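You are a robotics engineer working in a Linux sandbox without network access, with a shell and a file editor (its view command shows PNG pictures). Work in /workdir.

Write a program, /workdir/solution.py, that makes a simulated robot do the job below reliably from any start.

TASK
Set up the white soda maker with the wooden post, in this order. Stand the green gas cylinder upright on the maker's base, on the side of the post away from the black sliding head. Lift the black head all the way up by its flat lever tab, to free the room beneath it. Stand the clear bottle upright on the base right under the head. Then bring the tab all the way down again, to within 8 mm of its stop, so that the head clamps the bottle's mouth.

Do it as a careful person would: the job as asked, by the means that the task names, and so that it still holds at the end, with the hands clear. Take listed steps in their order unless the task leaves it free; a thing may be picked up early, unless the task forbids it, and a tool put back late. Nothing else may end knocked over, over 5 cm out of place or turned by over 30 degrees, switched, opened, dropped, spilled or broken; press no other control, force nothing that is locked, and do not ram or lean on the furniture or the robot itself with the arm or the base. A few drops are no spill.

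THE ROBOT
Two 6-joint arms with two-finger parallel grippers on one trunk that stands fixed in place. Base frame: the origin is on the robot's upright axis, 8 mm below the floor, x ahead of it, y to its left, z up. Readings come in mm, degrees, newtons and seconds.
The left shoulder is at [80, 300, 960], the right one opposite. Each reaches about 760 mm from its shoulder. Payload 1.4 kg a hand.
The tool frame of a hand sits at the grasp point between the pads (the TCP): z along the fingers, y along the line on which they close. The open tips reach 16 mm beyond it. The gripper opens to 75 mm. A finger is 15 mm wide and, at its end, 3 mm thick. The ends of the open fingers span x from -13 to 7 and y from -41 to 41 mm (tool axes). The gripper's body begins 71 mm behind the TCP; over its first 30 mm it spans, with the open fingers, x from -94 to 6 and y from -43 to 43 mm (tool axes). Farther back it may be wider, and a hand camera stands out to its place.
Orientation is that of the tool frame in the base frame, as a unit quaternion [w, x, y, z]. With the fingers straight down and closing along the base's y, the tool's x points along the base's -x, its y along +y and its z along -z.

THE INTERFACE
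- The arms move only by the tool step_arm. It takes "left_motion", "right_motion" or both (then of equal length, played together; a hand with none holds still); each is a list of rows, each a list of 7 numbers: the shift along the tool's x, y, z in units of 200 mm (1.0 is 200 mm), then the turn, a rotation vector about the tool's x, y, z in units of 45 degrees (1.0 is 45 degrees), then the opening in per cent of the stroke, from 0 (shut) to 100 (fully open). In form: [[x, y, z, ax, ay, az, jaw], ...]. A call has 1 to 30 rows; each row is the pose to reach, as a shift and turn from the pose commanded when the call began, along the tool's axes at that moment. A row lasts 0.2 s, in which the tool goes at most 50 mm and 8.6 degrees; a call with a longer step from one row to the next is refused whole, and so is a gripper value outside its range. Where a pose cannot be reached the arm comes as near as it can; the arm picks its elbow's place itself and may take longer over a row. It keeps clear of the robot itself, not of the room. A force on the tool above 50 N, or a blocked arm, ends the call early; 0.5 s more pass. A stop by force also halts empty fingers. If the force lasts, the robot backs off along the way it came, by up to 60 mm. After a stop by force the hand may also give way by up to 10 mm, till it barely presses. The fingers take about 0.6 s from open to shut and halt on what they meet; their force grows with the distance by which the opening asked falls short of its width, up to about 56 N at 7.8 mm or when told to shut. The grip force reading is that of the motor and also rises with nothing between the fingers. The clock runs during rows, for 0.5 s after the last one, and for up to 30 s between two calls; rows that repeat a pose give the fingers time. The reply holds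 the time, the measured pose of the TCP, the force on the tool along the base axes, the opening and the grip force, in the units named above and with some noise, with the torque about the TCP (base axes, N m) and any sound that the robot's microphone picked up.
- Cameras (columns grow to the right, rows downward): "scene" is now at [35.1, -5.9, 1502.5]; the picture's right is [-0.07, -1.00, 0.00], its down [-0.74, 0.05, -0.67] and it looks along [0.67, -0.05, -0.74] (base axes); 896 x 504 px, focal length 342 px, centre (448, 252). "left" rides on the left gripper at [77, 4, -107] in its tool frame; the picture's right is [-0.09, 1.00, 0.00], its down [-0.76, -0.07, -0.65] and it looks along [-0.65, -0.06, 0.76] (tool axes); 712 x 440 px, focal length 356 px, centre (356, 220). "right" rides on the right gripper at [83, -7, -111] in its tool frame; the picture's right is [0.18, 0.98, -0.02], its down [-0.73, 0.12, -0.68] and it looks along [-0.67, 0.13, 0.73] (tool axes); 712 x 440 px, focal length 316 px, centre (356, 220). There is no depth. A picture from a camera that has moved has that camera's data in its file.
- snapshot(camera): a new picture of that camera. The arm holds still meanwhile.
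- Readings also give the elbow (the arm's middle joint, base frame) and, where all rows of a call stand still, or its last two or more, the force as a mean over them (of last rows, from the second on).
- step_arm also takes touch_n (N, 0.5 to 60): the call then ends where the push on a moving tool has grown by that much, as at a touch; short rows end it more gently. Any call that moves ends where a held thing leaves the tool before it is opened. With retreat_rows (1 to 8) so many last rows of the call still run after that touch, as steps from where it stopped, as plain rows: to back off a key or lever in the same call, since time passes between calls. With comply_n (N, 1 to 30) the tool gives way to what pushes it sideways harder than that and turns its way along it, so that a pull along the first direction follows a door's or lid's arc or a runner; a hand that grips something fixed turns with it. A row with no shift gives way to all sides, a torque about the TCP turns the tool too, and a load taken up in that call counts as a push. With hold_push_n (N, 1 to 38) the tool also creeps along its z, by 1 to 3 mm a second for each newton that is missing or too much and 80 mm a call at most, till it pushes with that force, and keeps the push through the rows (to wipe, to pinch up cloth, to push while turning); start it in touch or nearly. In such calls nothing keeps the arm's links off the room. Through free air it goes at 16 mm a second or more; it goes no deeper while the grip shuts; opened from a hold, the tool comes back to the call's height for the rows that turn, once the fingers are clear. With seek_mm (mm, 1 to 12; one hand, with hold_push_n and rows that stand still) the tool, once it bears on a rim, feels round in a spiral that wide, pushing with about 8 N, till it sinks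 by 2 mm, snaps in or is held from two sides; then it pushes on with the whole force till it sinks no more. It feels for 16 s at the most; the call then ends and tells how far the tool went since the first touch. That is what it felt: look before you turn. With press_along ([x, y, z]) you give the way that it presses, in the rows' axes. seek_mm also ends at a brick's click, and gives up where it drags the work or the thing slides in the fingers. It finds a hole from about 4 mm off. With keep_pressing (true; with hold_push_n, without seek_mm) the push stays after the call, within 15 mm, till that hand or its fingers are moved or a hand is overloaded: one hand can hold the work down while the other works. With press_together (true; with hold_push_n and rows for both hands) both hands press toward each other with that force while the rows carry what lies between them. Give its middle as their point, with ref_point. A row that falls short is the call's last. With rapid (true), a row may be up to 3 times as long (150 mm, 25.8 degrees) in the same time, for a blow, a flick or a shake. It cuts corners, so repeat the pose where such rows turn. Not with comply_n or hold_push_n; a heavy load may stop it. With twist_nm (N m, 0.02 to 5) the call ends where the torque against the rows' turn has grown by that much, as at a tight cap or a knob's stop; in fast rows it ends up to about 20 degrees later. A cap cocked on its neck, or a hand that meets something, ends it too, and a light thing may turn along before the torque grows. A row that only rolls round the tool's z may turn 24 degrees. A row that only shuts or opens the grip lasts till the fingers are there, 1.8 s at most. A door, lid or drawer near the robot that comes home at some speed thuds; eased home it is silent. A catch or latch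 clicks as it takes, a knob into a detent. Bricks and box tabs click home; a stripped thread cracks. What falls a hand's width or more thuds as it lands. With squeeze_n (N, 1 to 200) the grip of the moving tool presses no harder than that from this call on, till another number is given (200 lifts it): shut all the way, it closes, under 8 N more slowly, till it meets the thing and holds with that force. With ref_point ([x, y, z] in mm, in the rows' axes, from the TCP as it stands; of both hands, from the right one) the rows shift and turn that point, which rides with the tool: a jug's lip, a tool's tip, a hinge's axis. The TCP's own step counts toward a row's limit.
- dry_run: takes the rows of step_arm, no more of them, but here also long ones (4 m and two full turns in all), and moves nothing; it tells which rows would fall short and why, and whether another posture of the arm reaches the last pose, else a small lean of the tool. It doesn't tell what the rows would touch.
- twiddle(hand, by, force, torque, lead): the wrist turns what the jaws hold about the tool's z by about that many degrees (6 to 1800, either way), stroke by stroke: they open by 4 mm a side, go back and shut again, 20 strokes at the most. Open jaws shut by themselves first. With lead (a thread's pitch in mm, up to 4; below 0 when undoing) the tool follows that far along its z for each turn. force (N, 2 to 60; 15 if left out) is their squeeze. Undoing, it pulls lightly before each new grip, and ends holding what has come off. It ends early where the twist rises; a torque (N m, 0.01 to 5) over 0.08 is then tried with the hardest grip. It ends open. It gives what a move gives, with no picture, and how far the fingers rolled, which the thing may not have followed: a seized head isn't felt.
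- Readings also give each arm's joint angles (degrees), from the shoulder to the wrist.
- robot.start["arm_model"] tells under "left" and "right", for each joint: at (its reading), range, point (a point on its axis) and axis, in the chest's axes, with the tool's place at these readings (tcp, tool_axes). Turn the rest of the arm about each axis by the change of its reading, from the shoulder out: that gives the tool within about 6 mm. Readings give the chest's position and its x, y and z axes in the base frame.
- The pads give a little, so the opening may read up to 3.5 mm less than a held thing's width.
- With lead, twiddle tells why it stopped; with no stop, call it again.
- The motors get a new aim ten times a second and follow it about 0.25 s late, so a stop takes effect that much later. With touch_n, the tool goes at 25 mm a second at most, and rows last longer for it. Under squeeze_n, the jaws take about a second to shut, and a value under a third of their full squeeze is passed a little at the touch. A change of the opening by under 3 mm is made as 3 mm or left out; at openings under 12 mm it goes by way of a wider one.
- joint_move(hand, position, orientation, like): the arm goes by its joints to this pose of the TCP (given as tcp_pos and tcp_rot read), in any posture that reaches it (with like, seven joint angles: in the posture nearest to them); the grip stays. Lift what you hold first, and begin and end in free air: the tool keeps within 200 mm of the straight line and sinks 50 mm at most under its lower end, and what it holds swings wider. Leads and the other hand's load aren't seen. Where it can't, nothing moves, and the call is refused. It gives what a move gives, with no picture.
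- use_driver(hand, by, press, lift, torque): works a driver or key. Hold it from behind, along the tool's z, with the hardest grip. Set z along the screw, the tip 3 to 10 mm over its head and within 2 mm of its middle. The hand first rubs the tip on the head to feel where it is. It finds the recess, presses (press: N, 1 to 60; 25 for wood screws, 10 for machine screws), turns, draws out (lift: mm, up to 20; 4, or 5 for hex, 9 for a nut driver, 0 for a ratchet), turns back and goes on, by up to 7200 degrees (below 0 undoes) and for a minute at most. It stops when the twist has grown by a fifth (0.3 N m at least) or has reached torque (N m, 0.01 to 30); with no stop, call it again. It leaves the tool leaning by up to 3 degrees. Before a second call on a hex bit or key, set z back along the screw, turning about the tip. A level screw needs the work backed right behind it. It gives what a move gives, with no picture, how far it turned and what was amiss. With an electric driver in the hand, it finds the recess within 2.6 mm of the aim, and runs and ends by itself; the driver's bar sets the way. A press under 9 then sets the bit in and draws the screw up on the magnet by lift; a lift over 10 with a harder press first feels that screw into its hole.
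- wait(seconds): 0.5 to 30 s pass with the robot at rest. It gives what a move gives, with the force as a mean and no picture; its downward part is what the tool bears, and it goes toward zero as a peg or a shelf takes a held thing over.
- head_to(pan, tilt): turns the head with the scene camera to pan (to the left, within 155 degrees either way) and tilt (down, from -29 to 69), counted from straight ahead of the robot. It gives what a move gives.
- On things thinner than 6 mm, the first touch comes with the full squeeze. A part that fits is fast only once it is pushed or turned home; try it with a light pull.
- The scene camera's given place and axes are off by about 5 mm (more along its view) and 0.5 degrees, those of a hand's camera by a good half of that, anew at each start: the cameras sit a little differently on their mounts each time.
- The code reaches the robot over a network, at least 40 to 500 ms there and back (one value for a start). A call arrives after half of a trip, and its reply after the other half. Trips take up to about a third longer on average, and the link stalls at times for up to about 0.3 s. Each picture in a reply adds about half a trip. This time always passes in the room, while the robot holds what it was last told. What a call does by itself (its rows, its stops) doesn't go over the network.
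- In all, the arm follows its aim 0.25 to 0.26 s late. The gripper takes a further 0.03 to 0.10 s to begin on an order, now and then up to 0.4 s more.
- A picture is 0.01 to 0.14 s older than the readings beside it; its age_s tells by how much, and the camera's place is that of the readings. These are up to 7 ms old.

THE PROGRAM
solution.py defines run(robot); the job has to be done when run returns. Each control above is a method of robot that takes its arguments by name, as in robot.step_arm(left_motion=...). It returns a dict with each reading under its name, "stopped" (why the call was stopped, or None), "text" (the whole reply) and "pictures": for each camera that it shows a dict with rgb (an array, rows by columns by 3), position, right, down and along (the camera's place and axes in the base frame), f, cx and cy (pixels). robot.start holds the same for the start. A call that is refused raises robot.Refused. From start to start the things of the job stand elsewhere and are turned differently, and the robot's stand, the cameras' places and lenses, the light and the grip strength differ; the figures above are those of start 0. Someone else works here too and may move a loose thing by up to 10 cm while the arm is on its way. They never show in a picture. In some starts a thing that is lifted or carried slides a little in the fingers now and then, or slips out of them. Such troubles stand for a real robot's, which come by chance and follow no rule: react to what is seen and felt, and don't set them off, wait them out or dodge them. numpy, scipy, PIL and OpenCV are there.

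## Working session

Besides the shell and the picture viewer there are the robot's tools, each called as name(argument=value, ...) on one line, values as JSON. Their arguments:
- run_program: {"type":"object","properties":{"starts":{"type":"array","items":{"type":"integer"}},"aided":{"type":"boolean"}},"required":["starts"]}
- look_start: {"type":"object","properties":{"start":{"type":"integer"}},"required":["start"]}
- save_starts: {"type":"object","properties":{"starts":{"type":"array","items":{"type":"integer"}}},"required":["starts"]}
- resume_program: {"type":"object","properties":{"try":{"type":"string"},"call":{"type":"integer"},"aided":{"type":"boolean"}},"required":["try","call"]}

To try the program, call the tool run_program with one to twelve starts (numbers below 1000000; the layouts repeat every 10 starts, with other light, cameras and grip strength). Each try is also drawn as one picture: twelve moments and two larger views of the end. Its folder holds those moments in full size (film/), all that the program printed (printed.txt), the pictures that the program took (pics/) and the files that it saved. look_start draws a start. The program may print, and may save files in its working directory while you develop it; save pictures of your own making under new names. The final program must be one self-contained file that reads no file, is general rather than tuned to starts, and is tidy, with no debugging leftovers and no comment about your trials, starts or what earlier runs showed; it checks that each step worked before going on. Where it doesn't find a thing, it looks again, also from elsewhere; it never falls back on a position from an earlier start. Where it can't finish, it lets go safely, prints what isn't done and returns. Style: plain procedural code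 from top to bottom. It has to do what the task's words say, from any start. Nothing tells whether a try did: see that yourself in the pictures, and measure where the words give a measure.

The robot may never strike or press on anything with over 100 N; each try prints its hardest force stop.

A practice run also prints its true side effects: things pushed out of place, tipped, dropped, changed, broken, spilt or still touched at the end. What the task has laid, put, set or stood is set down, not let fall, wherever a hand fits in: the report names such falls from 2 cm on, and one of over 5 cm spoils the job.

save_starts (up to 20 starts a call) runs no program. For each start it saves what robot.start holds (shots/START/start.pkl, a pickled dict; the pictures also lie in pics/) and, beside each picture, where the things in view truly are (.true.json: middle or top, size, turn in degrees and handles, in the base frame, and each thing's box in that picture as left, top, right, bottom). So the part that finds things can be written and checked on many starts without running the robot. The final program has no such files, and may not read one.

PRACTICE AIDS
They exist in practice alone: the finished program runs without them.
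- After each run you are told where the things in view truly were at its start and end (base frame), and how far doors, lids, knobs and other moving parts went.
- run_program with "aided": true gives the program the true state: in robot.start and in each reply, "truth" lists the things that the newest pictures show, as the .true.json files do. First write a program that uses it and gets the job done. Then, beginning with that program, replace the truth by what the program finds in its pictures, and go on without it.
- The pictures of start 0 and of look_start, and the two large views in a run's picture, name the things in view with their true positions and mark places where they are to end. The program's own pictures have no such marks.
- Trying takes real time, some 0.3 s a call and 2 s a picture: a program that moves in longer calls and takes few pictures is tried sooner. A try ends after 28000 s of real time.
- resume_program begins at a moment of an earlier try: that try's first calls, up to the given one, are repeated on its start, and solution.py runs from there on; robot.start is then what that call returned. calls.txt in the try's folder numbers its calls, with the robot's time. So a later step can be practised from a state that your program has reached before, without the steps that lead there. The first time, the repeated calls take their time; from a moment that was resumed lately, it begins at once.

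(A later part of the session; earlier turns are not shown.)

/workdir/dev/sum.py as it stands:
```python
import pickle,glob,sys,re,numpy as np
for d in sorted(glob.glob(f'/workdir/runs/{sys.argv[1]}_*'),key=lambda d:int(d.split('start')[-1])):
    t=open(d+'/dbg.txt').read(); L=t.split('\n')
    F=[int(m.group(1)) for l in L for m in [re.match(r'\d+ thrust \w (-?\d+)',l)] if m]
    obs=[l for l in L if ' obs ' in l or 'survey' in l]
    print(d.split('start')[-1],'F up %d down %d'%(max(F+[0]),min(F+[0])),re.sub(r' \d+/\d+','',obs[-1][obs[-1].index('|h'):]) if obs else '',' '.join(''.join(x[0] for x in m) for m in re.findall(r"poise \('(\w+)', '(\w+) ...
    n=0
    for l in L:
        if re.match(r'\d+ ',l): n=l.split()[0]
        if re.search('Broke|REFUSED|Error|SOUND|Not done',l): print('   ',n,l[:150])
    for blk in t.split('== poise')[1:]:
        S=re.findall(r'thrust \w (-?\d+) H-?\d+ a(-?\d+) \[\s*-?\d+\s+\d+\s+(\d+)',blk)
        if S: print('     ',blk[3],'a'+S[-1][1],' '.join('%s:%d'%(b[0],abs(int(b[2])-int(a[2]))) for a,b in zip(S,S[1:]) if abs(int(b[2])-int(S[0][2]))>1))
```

```bash
cd /workdir; bash dev/mk.sh; wc -l solution.py dev/p*.py; cat dev/mk.sh; cat dev/p6*.py
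```

```text
  1424 solution.py
   198 dev/p1.py
   326 dev/p2.py
    63 dev/p3.py
   147 dev/p4.py
   242 dev/p5.py
   351 dev/p6.py
    14 dev/peak.py
  2765 total
cd /workdir
python3 - "$@" <<'P'
import sys
s='\n\n\n'.join(open(f'dev/p{i}.py').read().strip('\n') for i in range(1,7))+'\n'
for a in sys.argv[1:]:
    if a.endswith('.py'): s+=open(a).read()
if 'final' not in sys.argv: s+=open('dev/wrap.py').read()
open('solution.py','w').write(s); compile(s,'s','exec')
import glob
n=max(int(d[5:8]) for d in glob.glob('runs/*'))+1; open(f'dev/kept/{n:03d}.py','w').write(s)
P
# ---------------------------------------------------------------- looking

def park(robot, hand):
    side = HANDS[hand]
    swing(robot, hand, shift(230, side * 520, 1020) @ facing(side * 35, 55))
    ARM[hand]["parked"] = True


def survey(robot):
    """With both arms out of the way, find the three things and map what else stands on the table."""
    views = []
    for pan in (-59, -41, -23, 49, 31, 13, -5):
        robot.head_to(pan=pan, tilt=38)
        views.append((abs(pan + 5), pan, look(robot, "scene")))
    views = [entry[-1] for entry in sorted(views)]
    if not any(search([view], "maker", 0.55) for view in views):
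        raise RuntimeError("the soda maker is not to be seen")
    POSE.setdefault("head", POSE["maker"])
    free = {"scene mount": (5, 5, 7, 0.5, 0.5, 0.5), "table": (15, 15, 10, 0, 0, 0), "maker": (3, 3, 0, 0, 0, 2)}
    fit(views, ["maker"], free, 12)
    for name in PROFILE:
        if not any(search(views[k:] + views[:k], name, 0.45) for k in (0, 3, 4)):
            raise RuntimeError(f"the {name} is not to be seen")
    fit(views, ["maker", *PROFILE], {**free, **dict.fromkeys(PROFILE, (5, 3, 0, 0, 0, 0))}, 1)
    find_head(views[:3])
    map_clutter(raised_points(views[0], views[1:]))


def find_head(views):
    """Measure how far the head is lifted."""
    scores = {}
    for lift in range(0, STROKE + 1, 2):
        POSE["head"] = POSE["maker"] @ shift(z=lift)
        scores[lift] = match(views, "head")
    POSE["head"] = POSE["maker"] @ shift(z=max(scores, key=scores.get))
    fit(views, ["head"], {"head": (0, 0, 2, 0, 0, 0)}, 0)


def observe(robot, hand, head_doubt=1):
    """Bring the model in line with new pictures, and break off where that can't be done."""
    views, outcomes = [look(robot, "scene"), look(robot, hand)], []
    free = {hand: (7, 7, 7, 2.5, 2.5, 2.5), "maker": (1.5, 1.5, 0, 0, 0, 0.7), "head": (0, 0, head_doubt, 0, 0, 0)}
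    for name in PROFILE:
        free[name] = (6, 1, 2, 0, 2.5, 1) if PARENT[name] == hand else (3, 3, 0, 0, 0, 0)
    for widening in (1.3, 2.5, 2, 0):
        fit(views, [hand, *SOLIDS], free, 200)
        scores = {name: match(views, name, trust=25) for name in SOLIDS}
        scores[hand + " hand"] = match(views[1:], *SOLIDS, trust=25) - 0.08
        outcomes.append((scores, dict(POSE), ARM[hand]["error"]))
        scores, poses, ARM[hand]["error"] = max(outcomes, key=lambda outcome: sum(outcome[0].values()))
        POSE.update(poses)
        worst = min(scores, key=scores.get)
        if scores[worst] > 0.66 or not widening:
            break
        if worst in PROFILE:
            fit(views, [worst], {worst: np.multiply(free[worst], 2 * widening)}, 200)
        else:
            fit(views[1:], list(SOLIDS), {hand: np.multiply(free[hand], widening)}, 200)
    if scores[worst] < 0.42:
        raise RuntimeError(f"the {worst} is not where it was thought to be")
    return views


def lookout(hand):
    place = np.array([330, HANDS[hand] * 300 + 0.3 * POSE["maker"][1, 3], POSE["maker"][2, 3] + 240])
    return shift(*place) @ facing(bearing(POSE["maker"][:3, 3] - place), 30)


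def put_away(robot, hand):
    if not ARM[hand]["parked"]:
        move(robot, hand, way_to(hand, lookout(hand), np.inf))
        park(robot, hand)


def bring_out(robot, hand):
    """Make this the working hand, and learn from its camera how far it lies from its readings."""
    if not ARM[OTHER[hand]]["posted"]:
        put_away(robot, OTHER[hand])
    if ARM[hand]["parked"]:
        swing(robot, hand, lookout(hand))
        ARM[hand]["parked"] = False
        view = look(robot, hand)
        fit([view], [hand], {hand + " mount": (3, 3, 4, 0.3, 0.3, 0.3)})
        fit([view], list(SOLIDS), {hand: (4, 4, 5, 3, 3, 3)}, 200)
    observe(robot, hand)


def best_plan(hands, planner, *details):
    """The one of these hands that runs the least risk, followed by its plan."""
    plans = {hand: planner(hand, *details) for hand in hands}
    hand = min(hands, key=lambda hand: plans[hand][0] + 0.03 * ARM[hand]["parked"])
    if plans[hand][0] > 10:
        raise RuntimeError("no hand has room for it")
    return hand, *plans[hand][1:]


# ---------------------------------------------------------------- the steps of the job

def reach(robot, hand, name, offset, opening):
    """Bring the fingers round a thing, looking again on the way."""
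    grip(robot, hand, opening)
    move(robot, hand, way_to(hand, backed(POSE[name] @ offset, STAND_OFF)))
    for distance in (60, 0, 0):
        observe(robot, hand)
        move(robot, hand, [backed(POSE[name] @ offset, distance)], 60)
        settle(robot, hand)


def heave(robot, hand, name, height):
    """Raise the held thing by this much, with a force that grows as far as needed."""
    arm = ARM[hand]
    start, level, gone, gain = aim(hand), POSE[hand][2, 3], 0.0, 0.0
    while gone < height:
        if arm["load"] > MOST_LOAD[name]:
            raise RuntimeError(f"the {name} does not come up")
        move(robot, hand, [shift(z=min(gone + 8, height + 4)) @ start], 50, arm["load"] + 0.8 * (gain < 3))
        gain = POSE[hand][2, 3] - level - gone
        gone += gain


def unload(robot, hand):
    """Stop leading the arm, so that it stays where it is once it lets go."""
    goal = aim(hand)
    ARM[hand]["lag"] = FRICTION
    move(robot, hand, [shift(z=POSE[hand][2, 3] - goal[2, 3]) @ goal], 50, 0.0)


def holding_at(hand, name, pose):
    """The tool pose that brings the held thing to this pose in the maker's frame."""
    return POSE["maker"] @ pose @ relative(POSE[name], POSE[hand])


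def take_hold(robot, hand, name, grasp, width):
    reach(robot, hand, name, grasp, gape(name))
    grip(robot, hand, 0.0)
    ARM[hand]["held width"] = ARM[hand]["width"]
    if abs(ARM[hand]["width"] - width) > 7:
        raise RuntimeError(f"the fingers did not get the {name}")


def pick_up(robot, hand, name, grasp):
    radii, heights = np.transpose(PROFILE[name])
    take_hold(robot, hand, name, grasp, 2 * np.interp(grasp[2, 3], heights, radii))
    PARENT[name] = hand
    in_hand = relative(POSE[hand], POSE[name])
    set_pose(name, POSE[hand] @ shift(y=-(in_hand @ grasp)[1, 3]) @ in_hand)
    heave(robot, hand, name, 3 if ground(name) else CARRY_HEIGHT - 4)


def set_down(robot, hand, name, pose):
    """Lower the held thing to this pose and let go; the heavy cylinder must first rest with all its weight."""
    glide(robot, hand, holding_at(hand, name, shift(z=HOVER) @ pose))
    if name == "cylinder":
        move(robot, hand, [holding_at(hand, name, pose)], 25, ARM[hand]["load"] - 2)
        unload(robot, hand)
    PARENT[name] = "maker" if pose[2, 3] > DECK / 2 else "table"
    grip(robot, hand, RELEASE[name])
    move(robot, hand, [], load=0.0)
    set_pose(name, shift(*POSE[name][:2, 3], POSE["maker"][2, 3] + pose[2, 3]))


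def draw_back(robot, hand):
    move(robot, hand, [backed(POSE[hand], STAND_OFF)], 70)


def off_slot(name):
    return np.linalg.norm(in_maker(name) - (0, SLOT_Y[name], DECK))


def carry_in(robot, hand, name, stations):
    """Take the held thing low over the table to the base, over its rim and into its slot."""
    beside, over_rim, slot = stations
    observe(robot, hand)
    if off_slot(name) > 45:
        move(robot, hand, way_to(hand, holding_at(hand, name, shift(z=ground(name) + CARRY_HEIGHT) @ beside)), 55)
        move(robot, hand, [holding_at(hand, name, shift(z=DECK + 12) @ beside)], 50)
        observe(robot, hand)
        move(robot, hand, [holding_at(hand, name, shift(z=DECK + 12) @ beside)], 50)
        settle(robot, hand)
        glide(robot, hand, holding_at(hand, name, shift(z=DECK + 9) @ over_rim))
        observe(robot, hand)
        glide(robot, hand, holding_at(hand, name, shift(z=DECK + HOVER) @ over_rim))
    glide(robot, hand, holding_at(hand, name, shift(z=DECK + HOVER) @ slot))
    observe(robot, hand)
    set_down(robot, hand, name, shift(z=DECK) @ slot)


def stand(robot, name):
    """Stand the cylinder or the bottle in its slot on the base."""
    for _ in range(3):
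        hand, grasp, stations = best_plan(HANDS, plan_stand, name)
        bring_out(robot, hand)
        pick_up(robot, hand, name, grasp)
        carry_in(robot, hand, name, stations)
        draw_back(robot, hand)
        observe(robot, hand)
        if off_slot(name) < SLOT_SLACK[name]:
            return
    raise RuntimeError(f"the {name} stands {off_slot(name):.0f} mm off its place")


def stroke(robot, hand, way, pull):
    """Draw the held tab with this force, while the other hand, if it is at the base, balances the maker."""
    helper, joints = OTHER[hand], ARM[hand]["joints"]
    force, peaks = way * pull * UP, {}
    if ARM[helper]["posted"]:
        lift_y = relative(POSE["maker"], POSE[hand] @ shift(z=acting_place(hand, joints, force)[0]))[1, 3]
        hold = min(1.2 * pull, 28, strength(helper, ARM[helper]["joints"], -UP))
        slant = min(side_force(pull, lift_y, hold, in_maker(helper)[1]) / hold, MOST_SLANT) * POSE["maker"][:3, 1]
        hold = min(hold, strength(helper, ARM[helper]["joints"], -UP - slant))
        peaks[helper] = (-hold * (UP + slant), FINGERTIP, 0.0)
        force = force + hold * slant
    acts, borne = acting_place(hand, joints, force)
    thrust(robot, {hand: (borne * force, acts, way * min(travel(way), 5)), **peaks})


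def slide_head(robot, hand, way):
    """Draw the tab up (way 1) or down (way -1) in ever harder strokes, till the head rests against its stop."""
    bring_out(robot, hand)
    _, grasp = best_plan([hand], plan_slide, way)
    take_hold(robot, hand, "head", grasp, TAB[1][2] - TAB[0][2])
    arm = ARM[hand]
    start, level, lift, distance = arm["goal"], arm["reading"][2, 3], in_maker("head")[2], travel(way)
    force, gone, stalls = 8.0, 0.0, 0
    while stalls < 2:
        move(robot, hand, [with_error(hand, shift(z=way * gone) @ start, 1)], 40, way * 4.0)
        stroke(robot, hand, way, force)
        gain = way * (arm["reading"][2, 3] - level) - gone
        gone += gain
        if arm["width"] < 4 or gone > distance + 18:
            raise RuntimeError("the fingers have lost the tab")
        POSE["head"] = POSE["maker"] @ shift(z=lift + way * min(gone, distance))
        if gain < 5 and gone > distance - 10:
            find_head(observe(robot, hand, 4))
            if gain < 1.5 and travel(way) <= 2:
                break
        stalls += gain < 1 and force >= MOST_FORCE
        force = min(force + 3.6 * (gain < 5 and travel(way) > 2), MOST_FORCE)
    unload(robot, hand)
    grip(robot, hand, RELEASE["head"])
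    draw_back(robot, hand)
    find_head(observe(robot, hand, 4))
    if travel(way) > HEAD_SLACK:
        raise RuntimeError(f"the head is {travel(way):.0f} mm short of its stop")


def lift_head(robot):
    """One hand lifts the tab while the other keeps the maker's base on the table."""
    hand, above = best_plan(HANDS, plan_lifting)
    helper = OTHER[hand]
    bring_out(robot, helper)
    reach(robot, helper, "maker", above, 0.0)
    move(robot, helper, [shift(z=-POISE) @ aim(helper)], 40)
    move(robot, helper, [], load=-8.0)
    ARM[helper]["posted"] = True
    slide_head(robot, hand, 1)
    put_away(robot, hand)
    stop_pressing(robot, helper)
    draw_back(robot, helper)


def stop_pressing(robot, hand):
    ARM[hand]["posted"] = False
    move(robot, hand, [], load=0.0)
    move(robot, hand, [shift(z=POISE + 5) @ aim(hand)], 40)


def lower_head(robot):
    slide_head(robot, best_plan(HANDS, plan_slide, -1)[0], -1)


# ---------------------------------------------------------------- the whole job

STEPS = [("stand the gas cylinder on the base", stand, "cylinder"),
         ("lift the head", lift_head),
         ("stand the bottle under the head", stand, "bottle"),
         ("bring the head down on the bottle", lower_head)]


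def steps_left():
    head_up, head_down = travel(1) <= HEAD_SLACK, travel(-1) <= HEAD_SLACK
    bottle_in = off_slot("bottle") < SLOT_SLACK["bottle"] + 4 * (not head_up)
    done = (off_slot("cylinder") < SLOT_SLACK["cylinder"] + 6, head_up or bottle_in, bottle_in, bottle_in and head_down)
    return [step for step, is_done in zip(STEPS, done) if not is_done]


def put_down(robot, hand, name):
    """Lower the held thing straight down; if it hangs over the base's rim, beside the base."""
    spot, back = in_maker(hand) * (1, 1, 0) + (0, 0, DECK / 2), 0
    on_base = box_distance(spot, BASE) < -9
    while not on_base and box_distance(spot - (back, 0, 0), BASE) < PROFILE[name][1][0] + 4:
        back += 10
    if back and in_maker(name)[2] > DECK / 2:
        heave(robot, hand, name, 2)
        move(robot, hand, [shift(*-back * POSE["maker"][:3, 0]) @ aim(hand)], 50)
    pose = relative(POSE["maker"], POSE[name])
    set_down(robot, hand, name, shift(z=DECK * on_base - pose[2, 3]) @ pose)


def let_go(robot, hand):
    """Put down what the hand holds, and draw it back."""
    arm = ARM[hand]
    for name in held_by(hand):
        try:
            if arm["width"] > arm["held width"] - 3:
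                put_down(robot, hand, name)
        finally:
            PARENT[name] = "table"
    if arm["posted"]:
        stop_pressing(robot, hand)
    unload(robot, hand)
    if arm["width"] > arm["opening"] + 4:
        grip(robot, hand, min(arm["width"] + 18, 75.0))
    if POSE[hand][0, 3] > 450:
        draw_back(robot, hand)


def clear_hands(robot):
    """Empty both hands and park them beside the trunk."""
    for hand in sorted(HANDS, key=lambda hand: ARM[hand]["posted"]):
        if ARM[hand]["parked"]:
            continue
        if CLUTTER:
            let_go(robot, hand)
            put_away(robot, hand)
        else:
            move(robot, hand, [shift(270 - POSE[hand][0, 3], 0, 35) @ POSE[hand]])
            park(robot, hand)


def run(robot):
    begin(robot)
    steps = list(STEPS)
    for rounds_left in range(ROUNDS, -1, -1):
        try:
            clear_hands(robot)
            survey(robot)
            steps = steps_left()
            if not steps:
                print("The soda maker is set up.")
                return
            for hand in HANDS:
                if not ARM[hand]["error"].any():
                    bring_out(robot, hand)
            while steps and rounds_left:
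                _, action, *arguments = steps[0]
                action(robot, *arguments)
                steps.pop(0)
        except (RuntimeError, robot.Refused) as trouble:
            print(f"Broke off: {trouble}.")
    print("Not done: " + ("; ".join(step[0] for step in steps) or "the final check") + ".")
```

run_program(starts=[310,311,312,313,314,315,316,317,318,319])

```text
start 310: the program ran to its end; ended at 519 s after 305 calls; force stops 0; side effects: none; picture: runs/051_start310/film.png
truly, at the start (base frame, mm): gas cylinder middle [581.0, -206.0, 1021.0], turned 48.0 degrees; soda maker gas cylinder bay top [740.0, -89.0, 908.0], turned -163.0 degrees; soda maker sealing head middle [698.0, 54.0, 1122.0], slid to 44.0 (shut 0.0, open 44.0); soda bottle middle [593.0, 137.0, 988.0], turned 102.0 degrees; soda maker bottle stand top [703.0, 36.0, 908.0], turned -163.0 degrees
truly, at the end (base frame, mm): gas cylinder middle [742.0, -89.0, 1041.0], turned 79.0 degrees; soda maker gas cylinder bay top [741.0, -88.0, 908.0], turned -164.0 degrees; soda maker sealing head middle [699.0, 55.0, 1122.0], slid to 44.0 (shut 0.0, open 44.0); soda bottle middle [707.0, 38.0, 1008.0], turned 110.0 degrees; soda maker bottle stand top [704.0, 36.0, 908.0], turned -164.0 degrees
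truly, parts that move: soda maker sealing head slides from 0 (shut) to 44 (open) mm: 44 at the start, -0 to 44 on the way, 44 at the end; soda maker gas button slides from 0 (shut) to 6 (open) mm: -0 at the start, -0 to -0 on the way, -0 at the end

start 311: the program ran to its end; ended at 513 s after 273 calls; force stops 0; side effects: none; picture: runs/051_start311/film.png
truly, at the start (base frame, mm): gas cylinder middle [621.0, -129.0, 1022.0], turned -151.0 degrees; soda maker gas cylinder bay top [762.0, -82.0, 910.0], turned -159.0 degrees; soda maker sealing head middle [710.0, 57.0, 1124.0], slid to 44.0 (shut 0.0, open 44.0); soda bottle middle [551.0, 133.0, 990.0], turned -40.0 degrees; soda maker bottle stand top [716.0, 39.0, 910.0], turned -159.0 degrees
truly, at the end (base frame, mm): gas cylinder middle [765.0, -84.0, 1042.0], turned -140.0 degrees; soda maker gas cylinder bay top [762.0, -82.0, 910.0], turned -160.0 degrees; soda maker sealing head middle [710.0, 57.0, 1124.0], slid to 44.0 (shut 0.0, open 44.0); soda bottle middle [721.0, 39.0, 1010.0], turned -24.0 degrees; soda maker bottle stand top [717.0, 40.0, 910.0], turned -160.0 degrees
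truly, parts that move: soda maker sealing head slides from 0 (shut) to 44 (open) mm: 44 at the start, -0 to 44 on the way, 44 at the end; soda maker gas button slides from 0 (shut) to 6 (open) mm: -0 at the start, -0 to -0 on the way, -0 at the end

start 312: the program ran to its end; ended at 445 s after 291 calls; force stops 0; side effects: none; picture: runs/051_start312/film.png
truly, at the start (base frame, mm): gas cylinder middle [577.0, -262.0, 1013.0], turned -79.0 degrees; soda maker gas cylinder bay top [651.0, -39.0, 900.0], turned -163.0 degrees; soda maker sealing head middle [608.0, 104.0, 1114.0], slid to 44.0 (shut 0.0, open 44.0); soda bottle middle [516.0, 332.0, 980.0], turned 132.0 degrees; soda maker bottle stand top [614.0, 86.0, 900.0], turned -163.0 degrees; can of lager middle [792.0, -237.0, 955.0], turned 157.0 degrees; soda maker middle [631.0, 28.0, 1048.0], turned -163.0 degrees
truly, at the end (base frame, mm): gas cylinder middle [653.0, -39.0, 1033.0], turned -43.0 degrees; soda maker gas cylinder bay top [651.0, -39.0, 900.0], turned -163.0 degrees; soda maker sealing head middle [608.0, 104.0, 1114.0], slid to 44.0 (shut 0.0, open 44.0); soda bottle middle [614.0, 87.0, 1000.0], turned 116.0 degrees; soda maker bottle stand top [614.0, 86.0, 900.0], turned -163.0 degrees
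truly, parts that move: soda maker sealing head slides from 0 (shut) to 44 (open) mm: 44 at the start, -0 to 44 on the way, 44 at the end; soda maker gas button slides from 0 (shut) to 6 (open) mm: -0 at the start, -0 to -0 on the way, -0 at the end

start 313: the program ran to its end; ended at 390 s after 251 calls; force stops 0; side effects: none; picture: runs/051_start313/film.png
truly, at the start (base frame, mm): gas cylinder middle [704.0, -235.0, 1016.0], turned 87.0 degrees; soda maker gas cylinder bay top [707.0, -6.0, 904.0], turned -176.0 degrees; soda maker sealing head middle [695.0, 143.0, 1118.0], slid to 44.0 (shut 0.0, open 44.0); soda bottle middle [515.0, 351.0, 984.0], turned 152.0 degrees; soda maker bottle stand top [697.0, 124.0, 904.0], turned -176.0 degrees; mayonnaise jar middle [562.0, -164.0, 947.0], turned 169.0 degrees; lid middle [562.0, -164.0, 1005.0], turned 169.0 degrees
truly, at the end (base frame, mm): gas cylinder middle [708.0, -6.0, 1036.0], turned 64.0 degrees; soda maker gas cylinder bay top [708.0, -4.0, 904.0], turned -175.0 degrees; soda maker sealing head middle [696.0, 144.0, 1118.0], slid to 44.0 (shut 0.0, open 44.0); soda bottle middle [701.0, 126.0, 1004.0], turned 172.0 degrees; soda maker bottle stand top [698.0, 125.0, 904.0], turned -175.0 degrees
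truly, parts that move: soda maker sealing head slides from 0 (shut) to 44 (open) mm: 44 at the start, -0 to 44 on the way, 44 at the end; soda maker gas button slides from 0 (shut) to 6 (open) mm: -0 at the start, -0 to -0 on the way, -0 at the end

start 314: the program ran to its end; ended at 480 s after 267 calls; force stops 0; side effects: none; picture: runs/051_start314/film.png
truly, at the start (base frame, mm): gas cylinder middle [638.0, -397.0, 1004.0], turned 74.0 degrees; soda maker gas cylinder bay top [687.0, -277.0, 892.0], turned 176.0 degrees; soda maker sealing head middle [697.0, -128.0, 1106.0], slid to 44.0 (shut 0.0, open 44.0); soda bottle middle [595.0, 38.0, 972.0], turned 24.0 degrees; soda maker bottle stand top [695.0, -147.0, 892.0], turned 176.0 degrees
truly, at the end (base frame, mm): gas cylinder middle [688.0, -279.0, 1024.0], turned 105.0 degrees; soda maker gas cylinder bay top [687.0, -277.0, 892.0], turned 176.0 degrees; soda maker sealing head middle [698.0, -128.0, 1106.0], slid to 44.0 (shut 0.0, open 44.0); soda bottle middle [699.0, -148.0, 992.0], turned 15.0 degrees; soda maker bottle stand top [696.0, -147.0, 892.0], turned 176.0 degrees
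truly, parts that move: soda maker sealing head slides from 0 (shut) to 44 (open) mm: 44 at the start, -0 to 44 on the way, 44 at the end; soda maker gas button slides from 0 (shut) to 6 (open) mm: -0 at the start, -0 to -0 on the way, -0 at the end

start 315: the program ran to its end; ended at 462 s after 316 calls; force stops 0; side effects: none; picture: runs/051_start315/film.png
truly, at the start (base frame, mm): gas cylinder middle [680.0, -354.0, 1020.0], turned -15.0 degrees; soda maker gas cylinder bay top [674.0, -222.0, 908.0], turned 175.0 degrees; soda maker sealing head middle [688.0, -74.0, 1122.0], slid to 44.0 (shut 0.0, open 44.0); soda bottle middle [647.0, 132.0, 988.0], turned 92.0 degrees; soda maker bottle stand top [686.0, -93.0, 908.0], turned 175.0 degrees; soda maker middle [681.0, -152.0, 1055.0], turned 175.0 degrees
truly, at the end (base frame, mm): gas cylinder middle [676.0, -223.0, 1040.0], turned 13.0 degrees; soda maker gas cylinder bay top [674.0, -220.0, 908.0], turned 175.0 degrees; soda maker sealing head middle [687.0, -72.0, 1122.0], slid to 44.0 (shut 0.0, open 44.0); soda bottle middle [686.0, -94.0, 1008.0], turned 55.0 degrees; soda maker bottle stand top [685.0, -91.0, 908.0], turned 175.0 degrees
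truly, parts that move: soda maker sealing head slides from 0 (shut) to 44 (open) mm: 44 at the start, -0 to 44 on the way, 44 at the end; soda maker gas button slides from 0 (shut) to 6 (open) mm: -0 at the start, -0 to -0 on the way, -0 at the end

start 316: the program ran to its end; ended at 426 s after 265 calls; force stops 0; side effects: none; picture: runs/051_start316/film.png
truly, at the start (base frame, mm): gas cylinder middle [638.0, -476.0, 1009.0], turned -72.0 degrees; soda maker gas cylinder bay top [663.0, -271.0, 896.0], turned 176.0 degrees; soda maker sealing head middle [673.0, -122.0, 1110.0], slid to 44.0 (shut 0.0, open 44.0); soda bottle middle [520.0, -21.0, 976.0], turned -134.0 degrees; soda maker bottle stand top [672.0, -141.0, 896.0], turned 176.0 degrees; soda maker middle [667.0, -201.0, 1044.0], turned 176.0 degrees; soda maker gas button middle [670.0, -171.0, 1216.0], slid to -0.0 (shut 0.0, open 6.0)
truly, at the end (base frame, mm): gas cylinder middle [665.0, -273.0, 1029.0], turned -35.0 degrees; soda maker gas cylinder bay top [662.0, -271.0, 896.0], turned 177.0 degrees; soda maker sealing head middle [671.0, -122.0, 1110.0], slid to 44.0 (shut 0.0, open 44.0); soda bottle middle [671.0, -141.0, 996.0], turned -152.0 degrees; soda maker bottle stand top [670.0, -141.0, 896.0], turned 177.0 degrees
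truly, parts that move: soda maker sealing head slides from 0 (shut) to 44 (open) mm: 44 at the start, -0 to 44 on the way, 44 at the end; soda maker gas button slides from 0 (shut) to 6 (open) mm: -0 at the start, -0 to -0 on the way, -0 at the end

start 317: the program ran to its end; ended at 426 s after 255 calls; force stops 0; side effects: none; picture: runs/051_start317/film.png
truly, at the start (base frame, mm): gas cylinder middle [676.0, -291.0, 1018.0], turned -83.0 degrees; soda maker gas cylinder bay top [708.0, -195.0, 906.0], turned -170.0 degrees; soda maker sealing head middle [681.0, -48.0, 1120.0], slid to 44.0 (shut 0.0, open 44.0); soda bottle middle [516.0, 8.0, 986.0], turned 13.0 degrees; soda maker bottle stand top [685.0, -67.0, 906.0], turned -170.0 degrees; can of chickpeas middle [523.0, -228.0, 941.0], turned -106.0 degrees; tin of sauerkraut middle [812.0, 172.0, 945.0], turned -136.0 degrees
truly, at the end (base frame, mm): gas cylinder middle [709.0, -196.0, 1038.0], turned -66.0 degrees; soda maker gas cylinder bay top [707.0, -195.0, 906.0], turned -170.0 degrees; soda maker sealing head middle [681.0, -48.0, 1120.0], slid to 44.0 (shut 0.0, open 44.0); soda bottle middle [688.0, -66.0, 1006.0], turned 3.0 degrees; soda maker bottle stand top [684.0, -67.0, 906.0], turned -170.0 degrees; can of chickpeas middle [523.0, -228.0, 941.0], turned -106.0 degrees
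truly, parts that move: soda maker sealing head slides from 0 (shut) to 44 (open) mm: 44 at the start, -0 to 44 on the way, 44 at the end; soda maker gas button slides from 0 (shut) to 6 (open) mm: -0 at the start, -0 to -0 on the way, -0 at the end

start 318: the program ran to its end; ended at 421 s after 295 calls; force stops 0; side effects: none; picture: runs/051_start318/film.png
truly, at the start (base frame, mm): gas cylinder middle [613.0, -166.0, 1018.0], turned -65.0 degrees; soda maker gas cylinder bay top [674.0, 24.0, 906.0], turned -174.0 degrees; soda maker sealing head middle [660.0, 172.0, 1120.0], slid to 44.0 (shut 0.0, open 44.0); soda bottle middle [500.0, 212.0, 986.0], turned 176.0 degrees; soda maker bottle stand top [662.0, 153.0, 906.0], turned -174.0 degrees; tin of beetroot middle [770.0, -254.0, 941.0], turned 155.0 degrees; muscade spice jar middle [719.0, 323.0, 932.0], turned -137.0 degrees
truly, at the end (base frame, mm): gas cylinder middle [679.0, 24.0, 1038.0], turned -48.0 degrees; soda maker gas cylinder bay top [675.0, 24.0, 906.0], turned -175.0 degrees; soda maker sealing head middle [661.0, 173.0, 1120.0], slid to 44.0 (shut 0.0, open 44.0); soda bottle middle [665.0, 156.0, 1006.0], turned 159.0 degrees; soda maker bottle stand top [663.0, 154.0, 906.0], turned -175.0 degrees
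truly, parts that move: soda maker sealing head slides from 0 (shut) to 44 (open) mm: 44 at the start, -0 to 44 on the way, 44 at the end; soda maker gas button slides from 0 (shut) to 6 (open) mm: -0 at the start, -0 to -0 on the way, -0 at the end

start 319: the program ran to its end; ended at 500 s after 274 calls; force stops 0; side effects: none; picture: runs/051_start319/film.png
truly, at the start (base frame, mm): gas cylinder middle [585.0, -247.0, 1013.0], turned -11.0 degrees; soda maker gas cylinder bay top [720.0, 12.0, 901.0], turned -179.0 degrees; soda maker sealing head middle [717.0, 161.0, 1115.0], slid to 44.0 (shut 0.0, open 44.0); soda bottle middle [645.0, 314.0, 981.0], turned 94.0 degrees; soda maker bottle stand top [717.0, 142.0, 901.0], turned -179.0 degrees; tin of tomatoes middle [742.0, -255.0, 936.0], turned 34.0 degrees; soda maker middle [719.0, 82.0, 1048.0], turned -179.0 degrees
truly, at the end (base frame, mm): gas cylinder middle [722.0, 10.0, 1033.0], turned 15.0 degrees; soda maker gas cylinder bay top [721.0, 12.0, 901.0], turned -179.0 degrees; soda maker sealing head middle [718.0, 161.0, 1115.0], slid to 44.0 (shut 0.0, open 44.0); soda bottle middle [721.0, 143.0, 1001.0], turned 91.0 degrees; soda maker bottle stand top [719.0, 142.0, 901.0], turned -179.0 degrees
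truly, parts that move: soda maker sealing head slides from 0 (shut) to 44 (open) mm: 44 at the start, -0 to 44 on the way, 44 at the end; soda maker gas button slides from 0 (shut) to 6 (open) mm: -0 at the start, -0 to -0 on the way, -0 at the end
```

```bash
cd /workdir; python3 dev/sum.py 051; for d in runs/051_*; do echo $d: $(cat $d/printed.txt | tr '\n' '|'); done
```

```text
310 F up 15 down -12 |h -0.0 |c[0 -71 20]0 |b[4 60 20]0 lu ld
    179 Broke off: stopped in row 6 (right hand): the held thing left the tool; the commanded pose is now the measured one.
      l a0 12:3 15:7 15:14 15:14 15:6 15:0
      l a0 -12:12 -12:13 -12:13 -12:4 -12:2
311 F up 26 down -22 |h -0.2 |c[2 -73 20]0 |b[5 58 20]0 lu ld
      l a-30 22:3 26:9 26:7 26:7 26:7 26:8 26:2 26:1
      l a0 -22:8 -22:9 -22:11 -22:16 -22:0
312 F up 12 down -8 |h 0.0 |c[2 -71 20]0 |b[3 61 20]0 lu ld
    172 Broke off: stopped in row 8 (left hand): the held thing left the tool; the commanded pose is now the measured one.
      l a0 12:13 12:13 12:14 12:4 12:1
      l a0 -8:14 -8:14 -8:10 -8:1
313 F up 15 down -12 |h -0.0 |c[-1 -71 20]0 |b[4 61 20]0 lu ld
      l a0 15:10 15:10 15:11 15:11 15:2 15:2
      l a0 -12:18 -12:17 -12:8 -12:1
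314 F up 30 down -19 |h -0.1 |c[0 -72 20]0 |b[3 59 20]0 ru rd
      r a-58 22:3 26:5 26:7 26:7 26:8 26:8 26:3 30:1 30:1
      r a0 -15:5 -19:11 -19:13 -19:13 -19:1
315 F up 8 down -8 |h -0.6 |c[1 -73 20]0 |b[1 57 20]0 lu ld
    61 Broke off: stopped in row 4 (right hand): the held thing left the tool; the commanded pose is now the measured one.
      l a0 8:5 8:5 8:6 8:8 8:6 8:8 8:1
      l a0 -8:14 -8:19 -8:2 -8:0
316 F up 30 down -19 |h -0.3 |c[2 -72 20]0 |b[3 60 20]0 lu rd
      l a-80 19:2 22:4 26:16 26:3 30:9 30:8 30:0
      r a0 -15:2 -19:9 -19:4 -19:10 -19:12 -19:7 -19:1
317 F up 15 down -8 |h -0.1 |c[1 -72 20]0 |b[4 60 20]0 lu rd
      l a0 12:4 15:17 15:22 15:1
      r a0 -8:6 -8:6 -8:7 -8:10 -8:10 -8:0
318 F up 8 down -8 |h 0.1 |c[4 -71 20]0 |b[3 62 20]0 lu ld
    55 Broke off: stopped (right hand): the held thing left the tool; the commanded pose is now the measured one.
      l a0 8:15 8:14 8:7 8:0
      l a0 -8:29 -8:1 -8:1
319 F up 30 down -19 |h 0.0 |c[0 -72 20]0 |b[3 61 20]0 lu ld
      l a-98 19:1 22:1 26:8 26:4 30:7 30:8 30:7 30:6 30:2 30:1
      l a0 -19:8 -19:13 -19:15 -19:6 -19:0
runs/051_start310:
runs/051_start311:
runs/051_start312:
runs/051_start313:
runs/051_start314:
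runs/051_start315:
runs/051_start316:
runs/051_start317:
runs/051_start318:
runs/051_start319:
```

View /workdir/runs/051_start311/film.png

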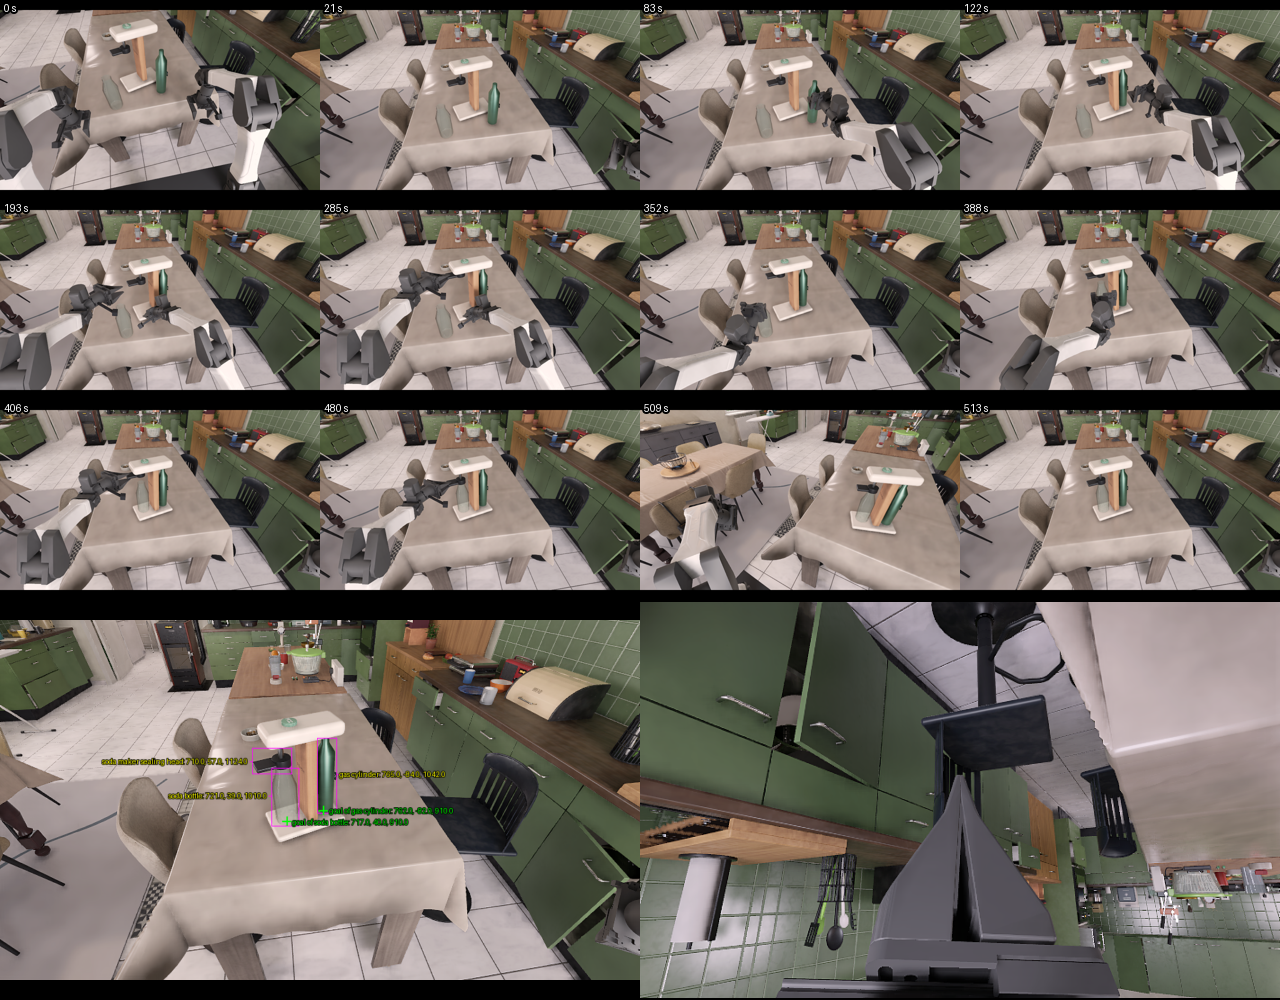

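```bash
cd /workdir; cat dev/d.sh; bash dev/d.sh 051_start310 165 235 b | cut -c1-200 | head -90
```

```text
# d.sh run from to [c|b|h|all]
k=${4:-c}
awk -v a=$2 -v b=$3 '{ if ($1+0>0) n=$1+0; if (n>=a && n<=b) print }' /workdir/runs/$1/dbg.txt | case $k in c) sed 's/|b .*//; s/|b\[.*//; s/|h [^|]*//';; b) sed 's/|c[^|]*//';; h) sed 's/|c.*//';; *) cat;; esac | sed 's/\. / /g; s/\.\]/]/g; s/  */ /g'
166 obs r e[7.1 2.9 -18.1 -1.5 2.5 0.6] miss[0 0 1] L0.0 w75 |m 92/94 |h 83/91 43.4 |b 88/93[-80 188 0]0
169 obs r e[8 3 -19.3 -1.5 2.4 0.6] miss[0 0 2] L0.0 w75 |m 92/94 |h 83/94 43.4 |b 41/91[-79 188 0]0
176 heave ('bottle', 8) L0.8 z205 F [-0.4, -1.0, -3.6]
178 obs r e[9 0.6 -22.3 -1.8 2.4 0.3] miss[1 0 0] L0.8 w41 |m 91/95 |h 82/90 43.3 |b 58/91[-78 185 12]0
 way_to 0.04 [-51.7 8.8 0 ]
179 STOPPED stopped in row 6 (right hand): the held thing left the tool; the commanded pose is now the measured one
Broke off: stopped in row 6 (right hand): the held thing left the tool; the commanded pose is now the measured one.
 way_to 0.01 [ 7 2.8 11.7]
199 survey |m |h 44.0 |b[-105 178 0]0
 plan_stand 0.10 [193.5 -10.1 -22.2 -10.4 9.5]
 plan_stand 0.10 [193.5 -11.1 -2.8 -8.8 4.4]
203 obs l e[-6.8 4.4 -1.8 -0.1 0.1 -2.3] miss[0 1 -3] L0.0 w28 |m 93/75 |h 85/67 43.8 |b 83/68[-106 178 0]0
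 way_to 0.01 [ 5.9 -3.9 15.7]
207 obs l e[0.1 1.6 -4.9 0.1 0.6 -0.8] miss[-1 -1 -2] L0.0 w75 |m 93/91 |h 85/79 44.0 |b 77/72[-106 178 0]0
210 obs l e[-1.1 -1 -5.2 0.2 0.9 -1 ] miss[1 -1 -1] L0.0 w75 |m 92/94 |h 85/82 44.1 |b 79/82[-105 177 0]0
213 obs l e[-1.2 -1 -6.9 0.1 0.8 -1.1] miss[0 -1 0] L0.0 w75 |m 93/82 |h 85/76 43.8 |b 76/89[-105 177 0]0
217 heave ('bottle', 8) L0.8 z205 F [-0.2, -0.5, -3.1]
219 obs l e[-0.9 -1.3 -7.6 0.1 0.9 -1.2] miss[1 0 1] L0.8 w40 |m 93/87 |h 86/76 43.8 |b 70/88[-105 176 12]0
 way_to 0.03 [-41.7 1 0 ]
223 obs l e[-0.5 1.2 -8.9 -0 0.5 -0.4] miss[1 -2 0] L0.8 w40 |m 91/93 |h 85/80 43.6 |b 0/88[-121 83 31]1
231 obs l e[-1.9 -1.7 -9.4 0.1 0.5 -0.7] miss[-1 -1 1] L0.8 w40 |m 91/95 |h 84/82 43.3 |b 0/87[-72 68 31]0
```

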